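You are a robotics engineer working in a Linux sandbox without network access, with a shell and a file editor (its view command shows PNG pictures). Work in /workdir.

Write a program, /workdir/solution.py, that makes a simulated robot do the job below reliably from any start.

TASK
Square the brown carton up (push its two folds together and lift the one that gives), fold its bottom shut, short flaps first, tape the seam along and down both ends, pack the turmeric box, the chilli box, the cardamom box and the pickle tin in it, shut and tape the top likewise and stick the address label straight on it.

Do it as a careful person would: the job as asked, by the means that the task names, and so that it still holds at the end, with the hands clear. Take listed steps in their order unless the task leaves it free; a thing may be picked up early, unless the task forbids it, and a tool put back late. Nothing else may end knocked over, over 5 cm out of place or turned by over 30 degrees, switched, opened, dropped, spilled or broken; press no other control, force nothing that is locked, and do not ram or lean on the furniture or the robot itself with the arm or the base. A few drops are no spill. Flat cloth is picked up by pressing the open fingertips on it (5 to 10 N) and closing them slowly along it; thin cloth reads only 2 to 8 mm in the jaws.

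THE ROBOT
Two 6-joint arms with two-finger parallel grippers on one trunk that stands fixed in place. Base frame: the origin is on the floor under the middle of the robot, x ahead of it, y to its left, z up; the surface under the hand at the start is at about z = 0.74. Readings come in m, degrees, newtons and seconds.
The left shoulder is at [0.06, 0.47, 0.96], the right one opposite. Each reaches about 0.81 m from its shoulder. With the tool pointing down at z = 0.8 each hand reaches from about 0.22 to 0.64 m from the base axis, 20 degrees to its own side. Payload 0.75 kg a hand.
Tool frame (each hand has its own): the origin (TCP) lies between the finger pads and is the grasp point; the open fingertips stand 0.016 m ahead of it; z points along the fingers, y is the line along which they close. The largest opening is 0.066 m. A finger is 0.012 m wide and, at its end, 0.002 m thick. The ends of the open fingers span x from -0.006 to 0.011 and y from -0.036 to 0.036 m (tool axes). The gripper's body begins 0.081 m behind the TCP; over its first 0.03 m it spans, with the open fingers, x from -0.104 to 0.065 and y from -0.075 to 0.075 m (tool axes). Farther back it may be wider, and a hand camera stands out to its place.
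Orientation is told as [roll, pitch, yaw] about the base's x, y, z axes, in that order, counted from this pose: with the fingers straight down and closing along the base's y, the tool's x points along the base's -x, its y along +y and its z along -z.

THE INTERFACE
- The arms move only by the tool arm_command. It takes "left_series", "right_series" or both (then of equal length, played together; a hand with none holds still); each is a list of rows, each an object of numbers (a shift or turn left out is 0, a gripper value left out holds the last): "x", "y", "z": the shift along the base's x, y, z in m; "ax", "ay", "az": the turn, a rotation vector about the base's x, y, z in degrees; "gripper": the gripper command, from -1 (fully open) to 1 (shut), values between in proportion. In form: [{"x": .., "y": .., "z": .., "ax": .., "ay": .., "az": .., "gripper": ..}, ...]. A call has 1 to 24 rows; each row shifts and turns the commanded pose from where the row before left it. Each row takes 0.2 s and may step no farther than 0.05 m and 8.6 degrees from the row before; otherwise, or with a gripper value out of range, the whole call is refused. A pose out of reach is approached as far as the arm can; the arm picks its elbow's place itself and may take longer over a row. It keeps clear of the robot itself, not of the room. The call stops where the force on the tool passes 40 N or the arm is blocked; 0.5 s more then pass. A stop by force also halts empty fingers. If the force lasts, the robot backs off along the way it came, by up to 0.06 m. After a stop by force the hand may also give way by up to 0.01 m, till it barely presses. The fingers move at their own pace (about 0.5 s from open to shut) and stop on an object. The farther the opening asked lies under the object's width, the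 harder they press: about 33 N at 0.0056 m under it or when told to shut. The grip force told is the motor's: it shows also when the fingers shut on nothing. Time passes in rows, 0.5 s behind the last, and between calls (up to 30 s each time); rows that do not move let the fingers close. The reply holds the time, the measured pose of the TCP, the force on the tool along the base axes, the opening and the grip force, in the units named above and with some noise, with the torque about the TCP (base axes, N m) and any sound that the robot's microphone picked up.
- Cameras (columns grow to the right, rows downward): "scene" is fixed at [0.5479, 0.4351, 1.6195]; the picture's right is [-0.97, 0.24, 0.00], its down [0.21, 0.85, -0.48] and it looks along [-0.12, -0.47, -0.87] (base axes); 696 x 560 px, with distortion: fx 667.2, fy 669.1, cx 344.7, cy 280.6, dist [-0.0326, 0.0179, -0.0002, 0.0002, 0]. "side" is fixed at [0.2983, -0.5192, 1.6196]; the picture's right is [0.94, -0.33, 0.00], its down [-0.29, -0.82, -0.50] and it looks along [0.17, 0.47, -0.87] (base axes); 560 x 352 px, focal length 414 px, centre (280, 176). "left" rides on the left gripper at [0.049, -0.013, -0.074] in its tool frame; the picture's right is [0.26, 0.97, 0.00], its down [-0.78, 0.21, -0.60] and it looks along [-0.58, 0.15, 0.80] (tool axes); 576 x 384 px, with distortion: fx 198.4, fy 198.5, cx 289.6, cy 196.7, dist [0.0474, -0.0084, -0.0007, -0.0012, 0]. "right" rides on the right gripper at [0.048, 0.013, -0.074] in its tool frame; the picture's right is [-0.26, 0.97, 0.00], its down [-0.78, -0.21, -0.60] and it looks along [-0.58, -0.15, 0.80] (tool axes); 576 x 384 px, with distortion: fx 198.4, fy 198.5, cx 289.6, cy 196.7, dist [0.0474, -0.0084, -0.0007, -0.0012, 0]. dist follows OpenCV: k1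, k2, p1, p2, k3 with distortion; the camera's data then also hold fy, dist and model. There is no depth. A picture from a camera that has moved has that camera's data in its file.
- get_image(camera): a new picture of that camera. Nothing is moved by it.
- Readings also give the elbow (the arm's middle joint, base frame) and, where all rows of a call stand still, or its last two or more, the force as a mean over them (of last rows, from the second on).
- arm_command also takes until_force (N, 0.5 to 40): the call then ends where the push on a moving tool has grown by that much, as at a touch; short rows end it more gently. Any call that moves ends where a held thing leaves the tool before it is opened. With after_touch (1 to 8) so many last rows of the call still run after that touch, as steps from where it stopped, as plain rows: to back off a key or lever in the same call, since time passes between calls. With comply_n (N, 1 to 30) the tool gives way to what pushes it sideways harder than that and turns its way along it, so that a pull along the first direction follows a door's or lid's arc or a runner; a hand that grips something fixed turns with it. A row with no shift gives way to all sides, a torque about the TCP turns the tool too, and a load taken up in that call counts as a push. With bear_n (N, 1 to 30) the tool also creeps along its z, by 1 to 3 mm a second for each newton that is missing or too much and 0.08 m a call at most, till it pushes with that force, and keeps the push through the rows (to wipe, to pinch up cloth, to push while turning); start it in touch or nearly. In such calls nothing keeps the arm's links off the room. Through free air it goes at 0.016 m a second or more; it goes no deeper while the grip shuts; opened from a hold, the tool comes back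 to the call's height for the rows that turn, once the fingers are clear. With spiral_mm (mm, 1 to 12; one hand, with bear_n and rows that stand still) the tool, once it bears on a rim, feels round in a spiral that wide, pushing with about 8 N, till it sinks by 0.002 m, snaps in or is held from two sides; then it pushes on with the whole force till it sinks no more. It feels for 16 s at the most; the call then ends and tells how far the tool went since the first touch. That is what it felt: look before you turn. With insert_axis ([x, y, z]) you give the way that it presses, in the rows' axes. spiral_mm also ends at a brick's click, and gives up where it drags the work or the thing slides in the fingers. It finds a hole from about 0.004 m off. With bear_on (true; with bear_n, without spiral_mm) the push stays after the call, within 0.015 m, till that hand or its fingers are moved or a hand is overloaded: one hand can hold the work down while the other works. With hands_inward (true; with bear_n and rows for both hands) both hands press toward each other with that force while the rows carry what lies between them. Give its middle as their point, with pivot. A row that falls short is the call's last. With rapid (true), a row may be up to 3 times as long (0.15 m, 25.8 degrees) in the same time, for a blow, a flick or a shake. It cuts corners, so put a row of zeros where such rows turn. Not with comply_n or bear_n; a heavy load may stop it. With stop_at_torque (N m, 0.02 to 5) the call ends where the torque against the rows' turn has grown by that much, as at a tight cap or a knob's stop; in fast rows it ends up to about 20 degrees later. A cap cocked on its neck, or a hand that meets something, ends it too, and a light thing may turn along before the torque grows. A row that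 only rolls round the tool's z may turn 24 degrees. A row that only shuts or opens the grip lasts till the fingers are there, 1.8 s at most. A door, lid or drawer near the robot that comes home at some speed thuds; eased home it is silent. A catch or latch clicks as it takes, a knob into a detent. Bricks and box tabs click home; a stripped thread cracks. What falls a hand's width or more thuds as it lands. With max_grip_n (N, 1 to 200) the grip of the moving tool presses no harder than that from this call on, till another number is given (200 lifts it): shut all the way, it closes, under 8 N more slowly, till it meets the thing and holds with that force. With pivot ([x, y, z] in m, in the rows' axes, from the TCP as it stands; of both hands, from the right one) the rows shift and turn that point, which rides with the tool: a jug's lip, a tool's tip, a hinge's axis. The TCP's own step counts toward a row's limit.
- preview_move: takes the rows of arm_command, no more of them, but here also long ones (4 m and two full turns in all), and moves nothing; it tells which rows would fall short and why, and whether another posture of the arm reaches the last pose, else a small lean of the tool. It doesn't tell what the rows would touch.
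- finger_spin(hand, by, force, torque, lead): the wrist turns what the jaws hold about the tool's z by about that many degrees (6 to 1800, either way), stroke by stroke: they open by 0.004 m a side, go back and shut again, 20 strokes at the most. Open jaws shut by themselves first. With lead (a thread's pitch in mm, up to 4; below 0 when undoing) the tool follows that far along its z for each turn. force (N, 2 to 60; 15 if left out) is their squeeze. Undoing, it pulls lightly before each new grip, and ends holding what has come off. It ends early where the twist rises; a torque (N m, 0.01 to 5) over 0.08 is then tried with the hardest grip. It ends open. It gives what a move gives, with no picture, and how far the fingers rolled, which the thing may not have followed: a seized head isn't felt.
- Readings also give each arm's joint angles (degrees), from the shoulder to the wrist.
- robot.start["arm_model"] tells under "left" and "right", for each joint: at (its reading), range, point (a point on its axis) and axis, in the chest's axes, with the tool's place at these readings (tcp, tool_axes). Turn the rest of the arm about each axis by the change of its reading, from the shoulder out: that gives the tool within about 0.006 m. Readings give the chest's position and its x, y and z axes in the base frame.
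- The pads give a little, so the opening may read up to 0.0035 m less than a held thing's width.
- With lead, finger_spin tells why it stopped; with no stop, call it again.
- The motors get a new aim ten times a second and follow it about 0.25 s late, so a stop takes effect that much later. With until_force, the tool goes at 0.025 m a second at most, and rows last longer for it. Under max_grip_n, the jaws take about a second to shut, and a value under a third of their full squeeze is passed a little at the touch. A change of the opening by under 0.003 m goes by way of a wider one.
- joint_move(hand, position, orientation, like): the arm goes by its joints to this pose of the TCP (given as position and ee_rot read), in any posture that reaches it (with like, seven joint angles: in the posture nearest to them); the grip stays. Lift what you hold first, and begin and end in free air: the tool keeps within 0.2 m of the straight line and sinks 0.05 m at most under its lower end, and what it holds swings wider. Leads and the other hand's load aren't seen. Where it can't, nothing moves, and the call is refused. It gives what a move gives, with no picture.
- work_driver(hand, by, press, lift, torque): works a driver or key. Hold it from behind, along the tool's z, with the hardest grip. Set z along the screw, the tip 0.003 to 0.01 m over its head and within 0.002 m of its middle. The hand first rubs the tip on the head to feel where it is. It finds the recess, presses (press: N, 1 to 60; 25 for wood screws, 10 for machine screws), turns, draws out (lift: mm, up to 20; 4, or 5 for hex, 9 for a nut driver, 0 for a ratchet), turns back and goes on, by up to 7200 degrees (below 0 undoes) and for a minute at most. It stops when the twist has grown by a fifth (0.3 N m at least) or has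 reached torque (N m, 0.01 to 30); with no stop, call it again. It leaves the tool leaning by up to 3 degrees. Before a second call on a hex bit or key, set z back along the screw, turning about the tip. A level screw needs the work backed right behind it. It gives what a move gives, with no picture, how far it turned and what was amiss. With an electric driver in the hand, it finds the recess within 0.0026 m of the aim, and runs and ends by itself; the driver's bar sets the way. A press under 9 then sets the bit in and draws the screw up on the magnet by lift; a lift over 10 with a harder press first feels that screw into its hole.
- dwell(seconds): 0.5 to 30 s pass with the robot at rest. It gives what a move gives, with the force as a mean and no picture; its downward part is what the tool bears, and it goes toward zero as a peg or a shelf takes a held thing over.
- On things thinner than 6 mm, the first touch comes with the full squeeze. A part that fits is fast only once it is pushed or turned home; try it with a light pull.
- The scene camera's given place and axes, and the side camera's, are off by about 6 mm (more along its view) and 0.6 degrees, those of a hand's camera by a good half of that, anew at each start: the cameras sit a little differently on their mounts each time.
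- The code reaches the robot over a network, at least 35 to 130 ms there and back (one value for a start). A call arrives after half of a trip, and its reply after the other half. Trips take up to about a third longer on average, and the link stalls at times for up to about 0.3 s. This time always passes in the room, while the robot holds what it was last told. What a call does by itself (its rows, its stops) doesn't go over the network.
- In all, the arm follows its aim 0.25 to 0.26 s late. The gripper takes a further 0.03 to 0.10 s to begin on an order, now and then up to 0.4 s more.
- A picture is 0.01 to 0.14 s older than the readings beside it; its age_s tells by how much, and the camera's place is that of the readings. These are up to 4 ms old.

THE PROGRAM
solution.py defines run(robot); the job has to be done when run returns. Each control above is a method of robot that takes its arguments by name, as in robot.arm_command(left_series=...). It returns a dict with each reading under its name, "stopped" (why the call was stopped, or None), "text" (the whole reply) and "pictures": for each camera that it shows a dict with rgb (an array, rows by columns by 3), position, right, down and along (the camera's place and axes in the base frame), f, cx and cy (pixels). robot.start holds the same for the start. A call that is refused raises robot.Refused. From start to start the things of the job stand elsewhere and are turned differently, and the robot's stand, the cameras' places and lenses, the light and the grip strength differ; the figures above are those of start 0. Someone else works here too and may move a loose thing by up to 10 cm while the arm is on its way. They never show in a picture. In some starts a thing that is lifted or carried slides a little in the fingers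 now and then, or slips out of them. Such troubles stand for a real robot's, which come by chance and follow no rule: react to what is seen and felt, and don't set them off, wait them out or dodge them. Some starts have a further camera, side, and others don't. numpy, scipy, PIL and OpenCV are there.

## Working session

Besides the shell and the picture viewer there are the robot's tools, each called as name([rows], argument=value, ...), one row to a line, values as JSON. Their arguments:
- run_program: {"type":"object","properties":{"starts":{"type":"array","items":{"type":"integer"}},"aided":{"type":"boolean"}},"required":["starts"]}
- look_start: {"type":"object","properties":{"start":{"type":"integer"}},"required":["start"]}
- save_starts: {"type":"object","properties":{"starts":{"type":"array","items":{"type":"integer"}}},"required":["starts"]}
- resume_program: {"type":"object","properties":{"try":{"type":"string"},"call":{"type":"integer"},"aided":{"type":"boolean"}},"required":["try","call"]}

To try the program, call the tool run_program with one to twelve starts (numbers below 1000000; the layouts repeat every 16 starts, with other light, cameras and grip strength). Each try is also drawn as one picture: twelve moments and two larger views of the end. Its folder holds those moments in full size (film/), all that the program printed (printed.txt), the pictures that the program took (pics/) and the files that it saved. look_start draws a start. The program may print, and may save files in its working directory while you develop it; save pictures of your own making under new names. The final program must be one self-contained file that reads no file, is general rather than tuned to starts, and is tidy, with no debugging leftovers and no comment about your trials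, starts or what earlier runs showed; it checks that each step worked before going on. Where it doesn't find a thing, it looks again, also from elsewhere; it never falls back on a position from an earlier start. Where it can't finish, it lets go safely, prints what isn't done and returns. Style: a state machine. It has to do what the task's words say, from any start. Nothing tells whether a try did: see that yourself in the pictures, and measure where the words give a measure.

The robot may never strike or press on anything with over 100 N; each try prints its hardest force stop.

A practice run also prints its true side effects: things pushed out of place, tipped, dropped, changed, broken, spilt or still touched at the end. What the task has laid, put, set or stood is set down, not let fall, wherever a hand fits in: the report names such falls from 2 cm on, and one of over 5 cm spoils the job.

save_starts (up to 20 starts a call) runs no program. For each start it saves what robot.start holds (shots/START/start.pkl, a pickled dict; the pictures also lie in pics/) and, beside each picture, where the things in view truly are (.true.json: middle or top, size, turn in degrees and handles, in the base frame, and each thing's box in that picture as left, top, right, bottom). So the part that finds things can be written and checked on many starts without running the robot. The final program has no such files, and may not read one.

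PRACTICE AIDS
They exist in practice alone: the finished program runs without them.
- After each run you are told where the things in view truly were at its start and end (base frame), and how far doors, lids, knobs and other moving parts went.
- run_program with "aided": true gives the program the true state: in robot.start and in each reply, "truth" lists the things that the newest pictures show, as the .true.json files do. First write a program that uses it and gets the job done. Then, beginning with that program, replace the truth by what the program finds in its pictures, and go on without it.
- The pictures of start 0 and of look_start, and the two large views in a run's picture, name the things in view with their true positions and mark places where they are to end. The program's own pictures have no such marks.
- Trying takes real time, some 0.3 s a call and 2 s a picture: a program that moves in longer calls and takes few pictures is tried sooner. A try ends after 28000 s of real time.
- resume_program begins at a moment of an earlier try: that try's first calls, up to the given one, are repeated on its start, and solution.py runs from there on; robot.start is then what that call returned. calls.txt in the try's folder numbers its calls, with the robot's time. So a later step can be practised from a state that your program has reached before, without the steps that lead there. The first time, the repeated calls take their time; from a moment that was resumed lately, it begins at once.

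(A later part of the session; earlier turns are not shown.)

```bash
cd /workdir && ls && wc -l src/* dev/shim.py dev/x1.py && cat src/10_geometry.py src/20_arms.py
```

```text
__pycache__
dev
pics
runs
shots
solution.py
src
start0
v
   98 src/10_geometry.py
  321 src/20_arms.py
   66 src/30_things.py
  117 src/60_job.py
   70 dev/shim.py
   55 dev/x1.py
  727 total
"""Square up a flat carton, tape its bottom, pack it, tape its top and label it.

Lengths are in metres and angles in degrees, in the robot's base frame.
"""
from collections import namedtuple

import cv2
import numpy as np
from scipy.optimize import least_squares
from scipy.spatial.transform import Rotation

AHEAD, LEFT, UP = np.eye(3)
NONE = np.zeros(3)


class Trouble(Exception):
    """A step did not work."""


# ---------------------------------------------------------------- geometry

def sin(angle):
    return np.sin(np.radians(angle))


def cos(angle):
    return np.cos(np.radians(angle))


def vec(*values):
    return np.array(values, float)


def norm(v):
    return float(np.linalg.norm(v))


def unit(v):
    return np.asarray(v, float) / norm(v)


def heading(angle):
    return vec(cos(angle), sin(angle), 0)


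def bearing(v):
    return float(np.degrees(np.arctan2(v[1], v[0])))


def wrap(angle, period=360):
    return (angle + period / 2) % period - period / 2


def turn(rotvec):
    return cv2.Rodrigues(np.radians(np.asarray(rotvec, float)))[0]


def rotvec(matrix):
    return np.degrees(Rotation.from_matrix(matrix).as_rotvec())


def about_y(angle):
    c, s = cos(angle), sin(angle)
    return np.array([[c, 0, s], [0, 1, 0], [-s, 0, c]])


def about_z(angle):
    c, s = cos(angle), sin(angle)
    return np.array([[c, -s, 0], [s, c, 0], [0, 0, 1]])


def tool_axes(along, camera_side):
    """The tool pointing `along`, with its camera towards `camera_side`."""
    z = unit(along)
    x = unit(camera_side - z * (camera_side @ z))
    return np.column_stack([x, np.cross(z, x), z])


def leaning(towards, tilt):
    """The tool tilted from straight down `towards` a level direction, camera underneath."""
    return tool_axes(towards * sin(tilt) - UP * cos(tilt), -towards * cos(tilt) - UP * sin(tilt))


class Box(namedtuple("Box", "middle axes half")):
    def distance(self, points):
        beyond = np.abs((points - self.middle) @ self.axes) - self.half
        return np.linalg.norm(np.maximum(beyond, 0), axis=-1) + np.minimum(beyond.max(axis=-1), 0)

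    def corners(self):
        signs = np.array([(i, j, k) for i in (-1, 1) for j in (-1, 1) for k in (-1, 1)])
        return self.middle + (signs * self.half) @ self.axes.T


def clearance(balls, boxes):
    """The least gap between balls (rows of x, y, z, radius) and boxes."""
    return min((float((box.distance(balls[:, :3]) - balls[:, 3]).min()) for box in boxes), default=1.0)


# ---------------------------------------------------------------- arms

WIDE = 0.066
FINGERTIP = vec(0.002, 0, 0.016)

# Where an arm's working point is to go; what is left out stays as it is.
Goal = namedtuple("Goal", "place axes opening", defaults=(None, None, None))


class Arm:
    """Kinematics of one arm, and what it was last told.

    True joint angles are the readings plus `offset`. Moves are planned in true
    angles and sent as the poses that the robot would read there.
    """
    ELBOW, FOREARM, HAND = vec(0.05955, 0, 0.3), 0.3, 0.1997
    LOW = vec(-170, -99, 33, -169, -100, -169)
    HIGH = vec(170, 65, 165, 169, 121, 169)
    FRICTION = vec(0.15, 0.85, 0.45, 0.05, 0.15, 0.15)  # how far each joint trails its aim

    def __init__(self, name):
        self.name = name
        self.sign = 1 if name == "right" else -1
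        self.shoulder = vec(0.06, -0.47 * self.sign, 0.96)
        self.offset = np.zeros(6)
        self.trailing = np.zeros(6)
        self.point = FINGERTIP
        self.load = np.zeros((0, 4))  # balls round what the hand holds, in tool axes
        self.reading = self.width = self.force = self.aim = self.told = None

    def chain(self, q):
        """Elbow, wrist, TCP and tool axes."""
        upper = about_z(self.sign * q[0]) @ about_y(q[1])
        fore = upper @ about_y(q[2])
        axes = fore @ about_z(self.sign * q[3]) @ about_y(q[4]) @ about_z(self.sign * q[5])
        elbow = self.shoulder + upper @ self.ELBOW
        wrist = elbow + fore[:, 2] * self.FOREARM
        return elbow, wrist, wrist + axes[:, 2] * self.HAND, axes

    def pose(self, q):
        _, _, tcp, axes = self.chain(q)
        return Goal(tcp + axes @ self.point, axes)

    def postures(self, goal):
        """The joint angles, within their limits, that reach the goal."""
        wrist = goal.place - goal.axes @ (self.point + UP * self.HAND) - self.shoulder
        upper = norm(self.ELBOW)
        crook = np.degrees(np.arctan2(self.ELBOW[0], self.ELBOW[2]))
        c = (wrist @ wrist - upper ** 2 - self.FOREARM ** 2) / (2 * upper * self.FOREARM)
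        if abs(c) > 1:
            return []
        bend = np.degrees(np.arccos(c))
        lift = np.degrees(np.arctan2(norm(wrist[:2]), wrist[2])
                          - np.arctan2(self.FOREARM * sin(bend), upper + self.FOREARM * c))
        m = (about_z(bearing(wrist)) @ about_y(lift + bend)).T @ goal.axes
        pitch = np.degrees(np.arccos(np.clip(m[2, 2], -1, 1)))
        found = [vec(self.sign * bearing(wrist), lift - crook, bend + crook, self.sign * bearing(s * m[:, 2]),
                     s * pitch, self.sign * bearing(s * vec(-m[2, 0], m[2, 1]))) for s in (1, -1)]
        return [q for q in found if np.all((q - self.offset > self.LOW) & (q - self.offset < self.HIGH))]

    def follow(self, q, goal):
        """The posture for a goal near the pose at q, or None."""
        found = [p for p in self.postures(goal) if np.abs(p - q).max() < 60]
        return found[0] if found else None

    def balls(self, q, opening):
        """Balls round the fingers, hand, load and forearm."""
        elbow, wrist, tcp, axes = self.chain(q)
        hand = np.vstack([hand_balls(opening), self.load])
        hand[:, :3] = tcp + hand[:, :3] @ axes.T
        return np.vstack([hand, np.c_[np.linspace(wrist, elbow, 7), np.full(7, 0.035)]])

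    @property
    def goal(self):
        return self.pose(self.aim)

    @property
    def now(self):
        return self.pose(self.reading + self.offset)

    def by(self, shift, opening=None):
        return Goal(self.goal.place + shift, None, opening)

    def back(self, distance, opening=None):
        return self.by(-self.goal.axes[:, 2] * distance, opening)

    def settle(self):
        """Take the readings as what the arm is being told; right only where it presses on nothing."""
        self.told = self.chain(self.reading + self.FRICTION * self.trailing)[2:]

    def row(self, q, opening):
        """The row of arm_command that takes the arm on to the true angles q."""
        self.trailing = np.clip(self.trailing + (q - self.aim) / 0.15, -1, 1)
        self.aim = q
        tcp, axes = self.chain(q - self.offset + self.FRICTION * self.trailing)[2:]
        shift, twist = tcp - self.told[0], rotvec(axes @ self.told[1].T)
        shift *= 0.0499 / max(0.0499, norm(shift))
        twist *= 8.55 / max(8.55, norm(twist))
        self.told = self.told[0] + shift, turn(twist) @ self.told[1]
        row = dict(zip(("x", "y", "z", "ax", "ay", "az"), map(float, np.r_[shift, twist])))
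        if opening is not None:
            row["gripper"] = float(np.clip(1 - 2 * opening / WIDE, -1, 1))
        return row


def hand_balls(opening):
    half = opening / 2
    side = [(x, half + r, z, r) for z, r, xs in ((0.012, 0.003, (-0.003, 0.008)), (-0.005, 0.004, (-0.008, 0.01)),
                                                 (-0.025, 0.007, (-0.011, 0.012)), (-0.05, 0.011, (-0.017, 0.017)))
            for x in xs] + [(0, half + 0.025, -0.092, 0.017), (0, 0.03, -0.095, 0.022)]
    middle = [(0.054, 0.013, -0.087, 0.012), (0.054, -0.013, -0.087, 0.012), (-0.081, 0, -0.105, 0.027),
              (-0.045, 0, -0.12, 0.02), (0, 0, -0.115, 0.033), (0, 0, -0.155, 0.033)]
    return np.array(side + [(x, -y, z, r) for x, y, z, r in side] + middle)


def between(start, end, part):
    return Goal(start.place + (end.place - start.place) * part,
                turn(rotvec(end.axes @ start.axes.T) * part) @ start.axes, end.opening)


def completed(goal, before):
    return Goal(before.place if goal.place is None else goal.place,
                before.axes if goal.axes is None else goal.axes, goal.opening)


def carried(goal, middle, *stages):
    """The goals of a hand on a thing that makes each (shift, turn about its middle) in turn."""
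    path = [goal]
    for shift, twist in stages:
        count = int(norm(twist) / 6) + 1
        part = turn(twist / count)
        for _ in range(count):
            path.append(Goal(middle + part @ (path[-1].place - middle) + shift / count, part @ path[-1].axes))
            middle = middle + shift / count
    return path[1:]


def plan_lines(paths, starts, step=0.035):
    """Rows of {arm: (angles, opening)} along straight lines through the goals, the arms in step.

    Gives None where a line leaves the arm's reach.
    """
    rows, q = [], dict(starts)
    for k in range(max(map(len, paths.values()))):
        legs = {}
        for arm, path in paths.items():
            start = arm.pose(q[arm])
            legs[arm] = start, completed(path[k] if k < len(path) else Goal(), start)
        count = 1.0
        for arm, (start, end) in legs.items():
            length, angle = norm(end.place - start.place), norm(rotvec(end.axes @ start.axes.T))
            count = max(count, length / step, angle / 7, (length + np.radians(angle) * norm(arm.point)) / 0.04)
        done, stride = 0.0, 1 / np.ceil(count)
        while done < 1 - 1e-6:
            for share in (1, 1 / 2, 1 / 4, 1 / 8, 1 / 16):
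                part = min(1.0, done + stride * share)
                new = {arm: arm.follow(q[arm], between(*legs[arm], part)) for arm in paths}
                if all(p is not None and np.abs(p - q[arm]).max() < 12 for arm, p in new.items()):
                    break
            else:
                return None
            done, q = part, new
            rows.append({arm: (q[arm], legs[arm][1].opening) for arm in paths})
    return rows


def plan_swing(arm, postures):
    """Joint angles, row by row, straight from each posture to the next."""
    rows = []
    for start, end in zip(postures, postures[1:]):
        poses = [arm.chain(q)[2:] for q in np.linspace(start, end, 9)]
        pace = max(max(norm(b[0] - a[0]) / 0.042, norm(rotvec(b[1] @ a[1].T)) / 7.5) for a, b in zip(poses, poses[1:]))
        rows += list(np.linspace(start, end, int(max(8 * pace, np.abs(end - start).max() / 11)) + 2)[1:])
    return rows


class Body:
    """Both arms, moved through the robot's controls."""
    REST = vec(5, -35, 105, 0, 80, 0)

    def __init__(self, robot, obstacles):
        self.robot = robot
        self.obstacles = obstacles
        self.left, self.right = self.arms = Arm("left"), Arm("right")
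        self.take(robot.start)
        for arm in self.arms:
            self.start_afresh(arm)

    def take(self, reply):
        for arm in self.arms:
            arm.reading = np.delete(np.asarray(reply[arm.name + "_joint angles"], float), 2)
            arm.width = reply[arm.name + "_gripper_width"]
            arm.force = vec(*reply[arm.name + "_ft_force"])
        self.time = reply["t"]

    @staticmethod
    def start_afresh(arm):
        arm.settle()
        arm.aim = arm.reading + arm.offset

    def play(self, rows, **options):
        """Send planned rows; tells whether they ran to their end."""
        for first in range(0, len(rows), 24):
            part, began = rows[first:first + 24], self.time
            series = {arm.name + "_series": [arm.row(*row[arm]) for row in part] for arm in part[0]}
            reply = self.robot.arm_command(**series, **options)
            self.take(reply)
            if reply["stopped"] or self.time - began < 0.2 * len(part):
                for arm in part[0]:
                    self.start_afresh(arm)
                return False
        return True

    def move(self, left=None, right=None, step=0.035, may_stop=False, **options):
        """Go along straight lines through a goal, or a list of goals, for either hand."""
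        paths = {arm: [path] if isinstance(path, Goal) else path
                 for arm, path in zip(self.arms, (left, right)) if path is not None}
        rows = plan_lines(paths, {arm: arm.aim for arm in paths}, step)
        if rows is None:
            raise Trouble("a move leads out of reach")
        ended = self.play(rows, **options)
        if not ended and not may_stop:
            raise Trouble("a move was stopped")
        return ended

    def move_one(self, arm, path, **options):
        return self.move(**{arm.name: path}, **options)

    def correct(self, *arms):
        """In free air, take out what the hands have come to rest beside their goals."""
        for _ in range(2):
            off = [arm for arm in arms if norm(arm.now.place - arm.goal.place) > 0.0025]
            for arm in arms:
                arm.settle()
            if not off:
                return
            goals = {arm.name: arm.goal for arm in off}
            for arm in off:
                self.start_afresh(arm)
            self.move(**goals)

    def room(self, arm, q, opening):
        """How near the arm in this posture comes to things or to the other arm."""
        other = self.right if arm is self.left else self.left
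        mine, theirs = arm.balls(q, opening), other.balls(other.aim, other.width)
        gaps = np.linalg.norm(mine[:, None, :3] - theirs[:, :3], axis=2) - mine[:, 3:] - theirs[:, 3]
        return min(clearance(mine, self.obstacles()), float(gaps.min()) - 0.015)

    def swing(self, arm, end, opening=None):
        """Go through free air to a posture, by a higher way where things lie between."""
        width = max(arm.width, opening or 0)

        def raised(q, height):
            place, axes, _ = arm.pose(q)
            inwards = unit((arm.shoulder - place) * vec(1, 1, 0))
            for nearer in (0, 0.05, 0.1):
                for p in arm.postures(Goal(place + UP * height + inwards * nearer, axes)):
                    if np.abs(p - q).max() < 60:
                        return p
            return q + vec(0, -110 * height, 0, 0, 0, 0)

        ways = [[]] + [way for h in (0.06, 0.13, 0.22) for a, b in [(raised(arm.aim, h), raised(end, h))]
                       for way in ([a], [b], [a, b], [a, self.REST, b])]
        needed = min(0.03, self.room(arm, arm.aim, width), self.room(arm, end, width)) - 0.003
        best = None
        for way in ways:
            rows = plan_swing(arm, [arm.aim] + way + [end])
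            room = min(self.room(arm, q, width) for q in rows)
            if best is None or room > best[0]:
                best = room, rows
            if room >= needed:
                break
        if best[0] < min(needed, 0.005):
            raise Trouble("no free way for the %s arm" % arm.name)
        if not self.play([{arm: (q, opening)} for q in best[1]]):
            raise Trouble("the %s arm was stopped on its way" % arm.name)
        if np.abs(arm.reading + arm.offset - end).max() > 40:
            self.unwind(arm, end)
        arm.settle()

    def unwind(self, arm, q):
        """Reach a posture by the joints, where the wrist has come to lie the other way round."""
        tcp, axes = arm.chain(q - arm.offset)[2:]
        told = Rotation.from_matrix(axes @ np.diag([-1.0, 1, -1])).as_euler("xyz", degrees=True)
        self.take(self.robot.joint_move(hand=arm.name, position=tcp.tolist(), orientation=told.tolist(),
                                        like=np.insert(q - arm.offset, 2, 0).tolist()))
        arm.aim = q

    @staticmethod
    def choose(arm, paths):
        """The first path, with its starting posture, that the arm can follow without straightening its wrist.

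        Failing that, the one that straightens it least; None if none can be followed.
        """
        best = None
        for path in paths:
            for q in sorted(arm.postures(path[0]), key=lambda p: np.abs(p - arm.aim).sum()):
                rows = plan_lines({arm: path}, {arm: q})
                if rows:
                    bend = min(abs(row[arm][0][4]) for row in rows)
                    if bend >= 18:
                        return path, q
                    if best is None or bend > best[0] + 1:
                        best = bend, path, q
        return best and best[1:]

    def approach(self, arm, *paths):
        """Go through free air to the start of the best of these paths, and give that path."""
        chosen = self.choose(arm, paths)
        if not chosen:
            raise Trouble("the %s arm does not reach" % arm.name)
        path, q = chosen
        self.swing(arm, q, path[0].opening)
        self.correct(arm)
        return path

    def rest(self, *arms):
        for arm in arms:
            self.swing(arm, self.REST)
```

```bash
cd /workdir && cat src/30_things.py src/60_job.py dev/shim.py dev/x1.py dev/b.sh dev/dl.sh
```

```text
# ---------------------------------------------------------------- things

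class Carton:
    """The standing carton.

    `along` runs down the seam to the end on the robot's left, `across` to the
    far side; `rim` is the height of the upper short flaps' folds.
    """
    LENGTH, WIDTH, DEPTH, FLAP, BOARD = 0.244, 0.174, 0.094, 0.085, 0.0035
    STEP = 0.004  # the long flaps fold this much beyond the short ones

    def __init__(self, x, y, yaw, table, upright=False, corner=90.0):
        self.x, self.y, self.yaw, self.table = x, y, yaw, table
        self.upright = upright  # on its shut bottom, not on its open top flaps
        self.corner = corner  # the angle in the near left corner
        self.flaps = np.zeros(4)  # how far the upper left, right, near and far flap are folded in

    @property
    def rim(self):
        return self.table + self.DEPTH + self.STEP + (self.BOARD / 2 if self.upright else self.FLAP)

    @property
    def along(self):
        return heading(self.yaw + 90)

    @property
    def across(self):
        return heading(self.yaw)

    def at(self, along, across, up):
        return vec(self.x, self.y, self.rim + up) + self.along * along + heading(self.yaw + self.corner - 90) * across

    def panels(self):
        """The four walls, down to the table, and the four upper flaps."""
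        walls, flaps = [], []
        ends = heading(self.yaw + self.corner)
        for middle, outwards, width, angle in zip(
                (self.at(self.LENGTH / 2, 0, 0), self.at(-self.LENGTH / 2, 0, 0),
                 self.at(0, -self.WIDTH / 2, self.STEP), self.at(0, self.WIDTH / 2, self.STEP)),
                (ends, -ends, -self.across, self.across), (self.WIDTH, self.WIDTH, self.LENGTH, self.LENGTH),
                self.flaps):
            fold, height = np.cross(UP, outwards), middle[2] - self.table
            walls.append(Box(middle - UP * height / 2, np.column_stack([outwards, fold, UP]),
                             vec(self.BOARD, width + self.BOARD, height) / 2))
            spoke = UP * cos(angle) - outwards * sin(angle)
            flaps.append(Box(middle + spoke * self.FLAP / 2, np.column_stack([np.cross(fold, spoke), fold, spoke]),
                             vec(self.BOARD, width - 3 * self.BOARD, self.FLAP) / 2))
        return walls + flaps


class Gun(namedtuple("Gun", "place axes")):
    """The tape gun. Its axes run along the handle to the nose, to the roll's side, and along the roller."""
    ROLLER, ROLLER_RADIUS = vec(0.236, -0.0325, 0), 0.012
    ROLL, ROLL_RADIUS = vec(0.132, 0.0275, 0), 0.0525
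    BLADE = vec(0.223, -0.008, 0)
    GRIP = vec(0.048, 0, -0.007)
    BALLS = np.array([(-0.05, 0, 0, 0.025), (0, 0, 0, 0.025), (0.132, 0.0275, 0, 0.056), (0.225, -0.025, 0, 0.028)])

    def at(self, point):
        return self.place + self.axes @ point

    def boxes(self):
        return [Box(self.at(vec(0.004, 0, 0)), self.axes, vec(0.07, 0.011, 0.022)),
                Box(self.at(vec(0.16, 0.018, 0)), self.axes, vec(0.09, 0.063, 0.029))]


# ---------------------------------------------------------------- the job

class Job:
    def __init__(self, robot):
        self.body = Body(robot, self.obstacles)
        self.left, self.right = self.body.arms
        self.table = 0.74
        self.carton = self.gun = None

    def obstacles(self):
        boxes = [Box(vec(0.8, 0, self.table - 0.1), np.eye(3), vec(0.6, 1.2, 0.1)),
                 Box(vec(0, 0, 0.6), np.eye(3), vec(0.17, 0.7, 0.23))]
        if self.carton:
            boxes += self.carton.panels()
        if self.gun and not len(self.right.load):
            boxes += self.gun.boxes()
        return boxes

    def shift_carton(self, x, y, yaw):
        """Take the carton by its ends, which squares it, and put it at the given place."""
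        body, c = self.body, self.carton
        middle, ends = c.at(0, 0, -0.03), heading(c.yaw + c.corner)
        stages = (UP * 0.01, NONE), (vec(x - c.x, y - c.y, 0), UP * (yaw - c.yaw)), (-UP * 0.011, NONE)

        def path(arm, tilt):
            near, on = (Goal(middle - arm.sign * c.along * (c.LENGTH / 2 + gap), leaning(arm.sign * ends, tilt), 0.06)
                        for gap in (0.03, -0.003))
            return [near, on] + carried(on, middle, *stages)
        paths = {arm.name: body.approach(arm, *[path(arm, tilt) for tilt in (65, 50, 80, 40)]) for arm in body.arms}
        body.move(**{name: p[1] for name, p in paths.items()}, step=0.006)
        body.move(**{name: p[2:] for name, p in paths.items()}, step=0.015)
        c.x, c.y, c.yaw = x, y, yaw
        body.move(**{arm.name: arm.by(-arm.sign * c.along * 0.03) for arm in body.arms}, step=0.008)

    def fold_short_flaps(self):
        body, c = self.body, self.carton

        def arc(arm, angle):
            return Goal(c.at(-arm.sign * (0.123 - 0.06 * sin(angle)), 0, 0.003 + 0.06 * cos(angle)),
                        leaning(arm.sign * c.along, 45 + 5 * arm.sign), 0.06)
        angles = (-20, 0, 20, 45, 70, 92, 110)
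        for arm in body.arms:
            body.approach(arm, [arc(arm, a) for a in angles])
        body.move(**{arm.name: [arc(arm, a) for a in angles[1:]] for arm in body.arms}, step=0.01)
        self.note("short")
        c.flaps[:2] = 60
        body.move(left=[Goal(c.at(0.07, 0, 0.04)), Goal(c.at(0.1, 0.04, 0.05), None, 0.025)])
        body.correct(self.left)
        body.move(left=[Goal(c.at(0.092, 0.04, 0.015)), Goal(c.at(0.088, 0.04, -0.005)), Goal(c.at(0.09, 0.04, -0.025))],
                  step=0.012)
        pinching = leaning(c.across, 15)
        body.move(right=[Goal(c.at(-0.07, 0, 0.03)), Goal(c.at(-0.11, 0, 0.09))])
        body.approach(self.right, [Goal(c.at(-0.12, 0.015, 0.06), pinching, WIDE), Goal(c.at(-0.12, 0.015, -0.03))])
        body.move(right=[Goal(c.at(-0.118, 0.015, 0)), Goal(c.at(-0.12, 0.015, -0.03))], step=0.01)
        body.move(right=Goal(opening=0))
        self.note("pinch")
        body.move(right=Goal(opening=WIDE))
        body.move(right=[Goal(c.at(-0.118, 0.015, 0.03)), Goal(c.at(-0.15, 0.0, 0.09))])
        c.flaps[:2] = 118, 91

    def fold_long_flaps(self):
        body, c = self.body, self.carton

        def grip(arm, side, angle, out=0.06, opening=None):
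            """The right hand takes the near flap by its right end, the left the far flap by its left end."""
            spoke = UP * cos(angle) + arm.sign * c.across * sin(angle)
            return Goal(c.at(-arm.sign * 0.088, -arm.sign * c.WIDTH / 2, c.STEP) + spoke * out,
                        tool_axes(arm.sign * c.along, side * spoke), opening)
        for arm in (self.right, self.left):
            if arm is self.left:
                body.move(left=[Goal(c.at(0.1, 0.04, 0)), Goal(c.at(0.13, 0.04, 0.03)), Goal(c.at(0.16, 0.04, 0.06))],
                          step=0.02)
            folding = body.approach(arm, *[[grip(arm, side, 0, 0.12, 0.04)]
                                           + [grip(arm, side, a) for a in range(0, 73, 6)] for side in (-1, 1)])[1:]
            body.move_one(arm, folding[0], step=0.015)
            body.move_one(arm, Goal(opening=0))
            body.move_one(arm, folding[1:])
            c.flaps[2 if arm is self.right else 3] = 70
            self.note("fold " + arm.name, "scene")
        body.move(left=folding[:5:-1])
        body.move(left=Goal(opening=0.025))
        body.move(left=self.left.back(0.06))
        c.flaps[[0, 3]] = 88, 36
        self.note("creased", "scene")
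        pressing = leaning(-c.along, 42)
        arc = [Goal(c.at(0.08, 0.089 - 0.056 * sin(a) - 0.034, 0.006 + 0.056 * cos(a))) for a in (25, 40, 55, 72)]
        body.approach(self.left, [Goal(arc[0].place + UP * 0.05, pressing, WIDE)] + arc)
        body.move(left=arc, step=0.008)
        self.note("straddle", "scene")
        body.move(right=Goal(opening=0.012))
        body.move(right=self.right.by(-c.along * 0.045), step=0.012)
        body.move(left=Goal(c.at(0.08, 0, -0.012)), step=0.008)
        c.flaps[:] = 90
        self.note("held", "scene")

    def take_gun(self):
        body, arm, gun = self.body, self.right, self.gun
        arm.point = np.zeros(3)
        grip = Goal(gun.at(gun.GRIP), leaning(gun.axes[:, 0], 13))
        body.approach(arm, [Goal(grip.place + UP * 0.07, grip.axes, 0.045), grip])
        body.move(right=grip, step=0.012)
        body.move(right=Goal(opening=0))
        body.move(right=arm.by(UP * 0.16), step=0.012)
        hanging = gun.axes @ about_y(24)
        self.gun_in_hand = Gun(grip.axes.T @ hanging @ -gun.GRIP, grip.axes.T @ hanging)
        self.see_gun_in_hand()
        arm.point = self.gun_in_hand.at(gun.ROLLER)
        arm.load = np.array([(*self.gun_in_hand.at(ball[:3]), ball[3]) for ball in gun.BALLS])

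    def roller(self, along, up, lean):
        """The roller's axis over the seam, with the handle leaning towards the left end."""
        c = self.carton
        nose = -UP * cos(lean) - c.along * sin(lean)
        axes = np.column_stack([nose, np.cross(-c.across, nose), -c.across])
        return Goal(c.at(along, 0, up), axes @ self.gun_in_hand.axes.T)



# ======================= DEV ONLY
import pickle, base64, json, time, traceback, sys
np.set_printoptions(precision=4, suppress=True, linewidth=170)
LOG = open('log.txt', 'w')
def log(*a): print(*a, file=LOG); LOG.flush()
class Rec:
    def __init__(s, r): s._r = r; s.start = r.start; s.Refused = r.Refused; s.n = 0; s.truth = {}; s.last = r.start
    def __getattr__(s, n):
        def f(**k):
            t0 = s.last.get('t', 0); o = getattr(s._r, n)(**k); s.n += 1
            if 'left_position' in o: s.last = o
            rows = len(k.get('left_series') or k.get('right_series') or [])
            if o.get('stopped') or (rows and o['t'] - t0 < .2 * rows): log('  !!', n, s.n, o.get('t'), str(o.get('stopped'))[:150], '|', o['text'][:0 if o.get('stopped') else 250].replace('\n', ' '))
            for kk in o:
                if 'sound' in kk or 'hear' in kk: log('  sound', s.n, o[kk])
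            for t in o.get('truth') or []: s.truth[t['name']] = t
            return o
        return f
def show(job, tag=''):
    for a in job.body.arms:
        g, n = a.goal, a.now
        log(' ', tag, a.name[0], n.place.round(3), 'e', np.int32(np.round((n.place - g.place) * 1000)), np.int32(np.round(rotvec(n.axes @ g.axes.T))), 'F', np.int32(a.force), 'q', np.int32(a.reading), 'w', a.width)
def truth(job, *cams):
    r = job.body.robot; r.truth = {}
    for c in cams or ('scene',): r.get_image(camera=c)
    return r.truth
def note(job, tag, *cams):
    s = ''; th = {}
    if cams and LOOKS:
        th = truth(job, *cams)
        for n in sorted(th):
            if 'now' in th[n] and ('wall' not in n or 'left' in n) and abs(th[n]['now']) > 2: s += ' %s=%d' % (''.join(w[0] for w in n.split()[2:]), th[n]['now'])
        for n in th:
            if n == 'brown carton' or 'tape' in n: s += ' | %s %s y%s t%s' % (n[-6:], th[n].get('centre'), th[n].get('yaw'), th[n].get('tilt'))
    log('*', tag, 'call', job.body.robot.n + CALL0, 't', job.body.time, s); show(job); return th
Job.note = note
LOOKS = True; CALL0 = 0
def checkpoint(job, name):
    r = job.body.robot; job.body.robot = None
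    pickle.dump((r.n + CALL0, job, {k: v for k, v in r.last.items() if k not in ('pictures', 'truth')}), open('ck_%s.pkl' % name, 'wb')); job.body.robot = r
    log('== checkpoint', name, 'call', r.n + CALL0, 't', job.body.time)
class _U(pickle.Unpickler):
    def find_class(s, m, n): return globals()[n] if n in globals() and not m.startswith(('numpy', 'builtins', 'collections', 'scipy')) else super().find_class(m, n)
def begin(robot):
    """gives (job, name of the checkpoint resumed or None)"""
    global CALL0
    import io, types
    m = types.ModuleType(__name__); m.__dict__.update(globals()); sys.modules.setdefault(__name__, m); sys.modules[__name__].__dict__.update(globals())
    robot = Rec(robot)
    if 'left_position' not in robot.start: robot.start = robot.last = robot.dwell(seconds=.5)
    if robot.start['t'] > 1:
        best = min(((_U(io.BytesIO(base64.b64decode(v))).load(), k) for k, v in RESUME.items()), key=lambda a: abs(a[0][1].body.time - robot.start['t']))
        (CALL0, job, _), name = best; job.body.robot = robot; job.body.take(robot.start)
        return job, name
    return Job(robot), None
def true_carton(job, upright=False):
    th = note(job, 'see', 'side'); W = {k: th.get('brown carton' + k) for k in ('', ' back wall', ' left wall', ' right wall')}
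    if not all(W.values()): th = dict(th, **truth(job, 'scene')); W = {k: th.get('brown carton' + k) for k in W}
    if W['']['tilt'] == 0: job.carton = job.carton or Carton(.47, -.09, -10, .74, upright); return
    P = {k: vec(*v['centre']) for k, v in W.items() if v}
    mid = (P[''] + P[' back wall']) / 2 if ' back wall' in P else (P[' left wall'] + P[' right wall']) / 2
    yaw = wrap(W['']['yaw'] + 90, 180); job.carton = Carton(mid[0], mid[1], yaw, .74, upright, 90 + wrap(bearing(mid - P['']) - yaw, 180))
    log('  carton', mid, yaw, job.carton.corner)
def true_gun_in_hand(job):
    th = note(job, 'gun', 'right'); g = th.get('red tape gun')
    if not g: return
    a = job.right; _, _, tcp, R = a.chain(a.reading + a.offset); G = about_z(g['yaw']) @ about_y(g['tilt']); old = job.gun_in_hand.at(Gun.ROLLER)
    job.gun_in_hand = Gun(R.T @ (vec(*g['handles'][0]) - tcp), R.T @ G); log('  roller', old, job.gun_in_hand.at(Gun.ROLLER))
OFF0 = {'right': vec(-1.1, -0.2, 0.9, 3.5, -2.7, -3.6), 'left': vec(1.5, -0.8, 1.3, -2.1, -3.7, -2.2)}
Job.see_gun_in_hand = true_gun_in_hand
def square(j):
    b=j.body; G=lambda p,R=None,o=None: Goal(None if p is None else vec(*p),R,o)
    X=0.446; yA=0.035; yB=-0.205; yC=-0.375; z0=0.743
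    RR=lambda a: leaning(LEFT,a); RL=lambda a: leaning(-LEFT,a)
    b.move(left=[G([.313,yA+0.012,0.86],RL(0),.05),G([.313,yA+0.012,0.79])], right=[G([X,yC-0.015,0.9],RR(18),.05),G([X,yC-0.015,0.79])])
    b.correct(*b.arms)
    b.move(left=[G([.313,yA+0.012,0.75]),G([.313,yA+0.2,0.75]),G([.313,yA+0.18,0.83]),G([X,yA+0.012,0.81],RL(8)),G([X,yA+0.012,0.75]),G([X,yA+0.2,0.75]),G([X-.015,yA+0.006,0.77],RL(40))],step=.02)
    X-=.015
    b.move(left=G([X,yA+0.006,0.742]), right=G([X,yC-0.012,0.745]),step=.01)
    b.move(right=G([X,yC+0.018,0.746]),step=.004)
    def arc(a): return G([X,np.interp(a,[30,60],[-.196,-.203])-np.interp(a,[45,90],[.161,.15])*cos(a),z0+np.interp(a,[45,90],[.161,.15])*sin(a)],RR(min(18+a*.8,70)))
    b.move(right=[arc(a) for a in (5,10,20,30)],step=.008); j.note(30,'side')
    b.move(right=[arc(a) for a in (45,60,75,90)],left=[G([X,yA+0.006,z],RL(t)) for z,t in ((.744,42),(.746,45),(.752,48),(.76,53))],step=.01)
    B=(10,20,30,45)
    b.move(left=[G([X,yB+.244*cos(be),z0+.03+.244*sin(be)],RL(min(53+be*1.2,85))) for be in B],right=[G(None,RR(min(70+be*.5,85))) for be in B],step=.012)
    c=(j.left.goal.place+j.right.goal.place)/2; d=unit(j.left.goal.place-c)
    b.move(left=G(c+d*.083),right=G(c-d*.083)); j.note('sq','side')
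    to=vec(.43,-.15,.97); lean=np.degrees(np.arcsin(d[2]))
    b.move(**{a.name:carried(a.goal,c,(to-c,NONE),(NONE,LEFT*90)) for a in b.arms})
    H=[heading(a)*.083 for a in np.linspace(90-lean,118,6)]; b.move(left=[G(to+h) for h in H],right=[G(to-h) for h in H],step=.01)
    to[2]=.887; d=heading(118); b.move(left=G(to+d*.083),right=G(to-d*.083),step=.015); j.note('down','side')
    b.move(left=G(to+d*.15),right=G(to-d*.15),step=.004)
    b.move(left=j.left.back(.03),right=j.right.back(.03))
def tape(j):
    b,c=j.body,j.carton; R=j.roller
    top=.006+.012-.007; e=.124+.012-.005
    A=[R(-.165,-.04,-22),R(-e,-.04,-22),R(-e,0,-22),R(-.127,.008,-18),R(-.115,top,-12),R(-.04,top,0),R(.03,top,5),R(.115,top,15),R(.128,.009,30),R(.134,0,42),R(.134,-.06,42)]
    b.approach(j.right,A); j.note('pre','side','left','right')
    b.move(right=A[1],step=.005); j.note('wall','side')
    b.move(right=A[2],step=.005); j.note('up','side')
    b.move(right=A[3:5],step=.005); j.note('edge','side')
    b.move(right=A[5],step=.008); j.note('top','side','left')
    b.move(right=A[6],step=.008); j.note('top2','side','right')
    hold=leaning(-heading(c.yaw+55),58)
    b.move(left=[Goal(c.at(.085,0,.03)),Goal(c.at(.09,.07,.04),hold,.01)]); b.correct(j.left)
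    b.move(left=[Goal(c.at(.06,.062,.02)),Goal(c.at(.06,.062,-.008))],step=.01); j.note('hold2','scene')
    b.move(right=A[7],step=.008); j.note('top3','scene')
    b.move(right=A[8:10],step=.005); j.note('edge2','scene')
    b.move(right=A[10],step=.005); j.note('down','scene','right'); b.move(right=Goal()); checkpoint(j,'down')
def cut(j):
    b,c=j.body,j.carton; R=j.roller
    b.move(right=R(.137,-.062,30),step=.005); j.note('tilt30','scene')
    b.move(right=R(.142,-.062,20),step=.005); j.note('tilt20','scene','right')
    b.move(right=R(.17,-.05,20),step=.005); j.note('out','scene')
    b.move(right=R(.18,.05,20),step=.01); j.note('away','scene','side')
def run(robot):
    j,ck=begin(robot); ck=ck and ck.split('@')[0]
    if not ck:
        for a in j.body.arms: a.offset=OFF0[a.name]; j.body.start_afresh(a)
        j.gun=Gun(vec(.366,-.539,.769),about_z(10))
    def place(j): true_carton(j); j.shift_carton(.42,-.17,30); true_carton(j)
    steps=[('stood',square),('placed',place),('short',Job.fold_short_flaps),('held',Job.fold_long_flaps),('gun',Job.take_gun),('down',tape),('cut',cut)]
    for n,f in steps[[s[0] for s in steps].index(ck)+1 if ck else 0:]:
        f(j); j.body.move(right=Goal()); checkpoint(j,n)
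#!/bin/bash
# b.sh exp [run:checkpoint ...] : builds solution.py = src + shim + exp (+ embedded checkpoints), dry-runs each entry
cd /workdir; X=$1; shift; cat src/*.py dev/shim.py $X > solution.py
python3 - "$@" >> solution.py <<'P'
import sys,glob,base64
print('RESUME =',{a.split(':')[1]+'@'+a.split(':')[0]:base64.b64encode(open(glob.glob('/workdir/runs/'+a.split(':')[0]+'*/ck_'+a.split(':')[1]+'.pkl')[0],'rb').read()).decode() for a in sys.argv[1:] if a!='0'})
P
[ -n "$NODRY" ] || for a in "${@:-0}"; do python3 dev/dry2.py $a 2>&1 | tail -6; done; date
#!/bin/bash
grep -v "^==" /tmp/dry/log.txt | sed 's/| carton.*//; s/ e \[.*F \[[^]]*\]//; s/ w [0-9.]*$//; s/call.*//' | tr -s ' ' | tr -d '\n' | sed 's/\*/\n/g' | tail -${1:-40}; echo
```

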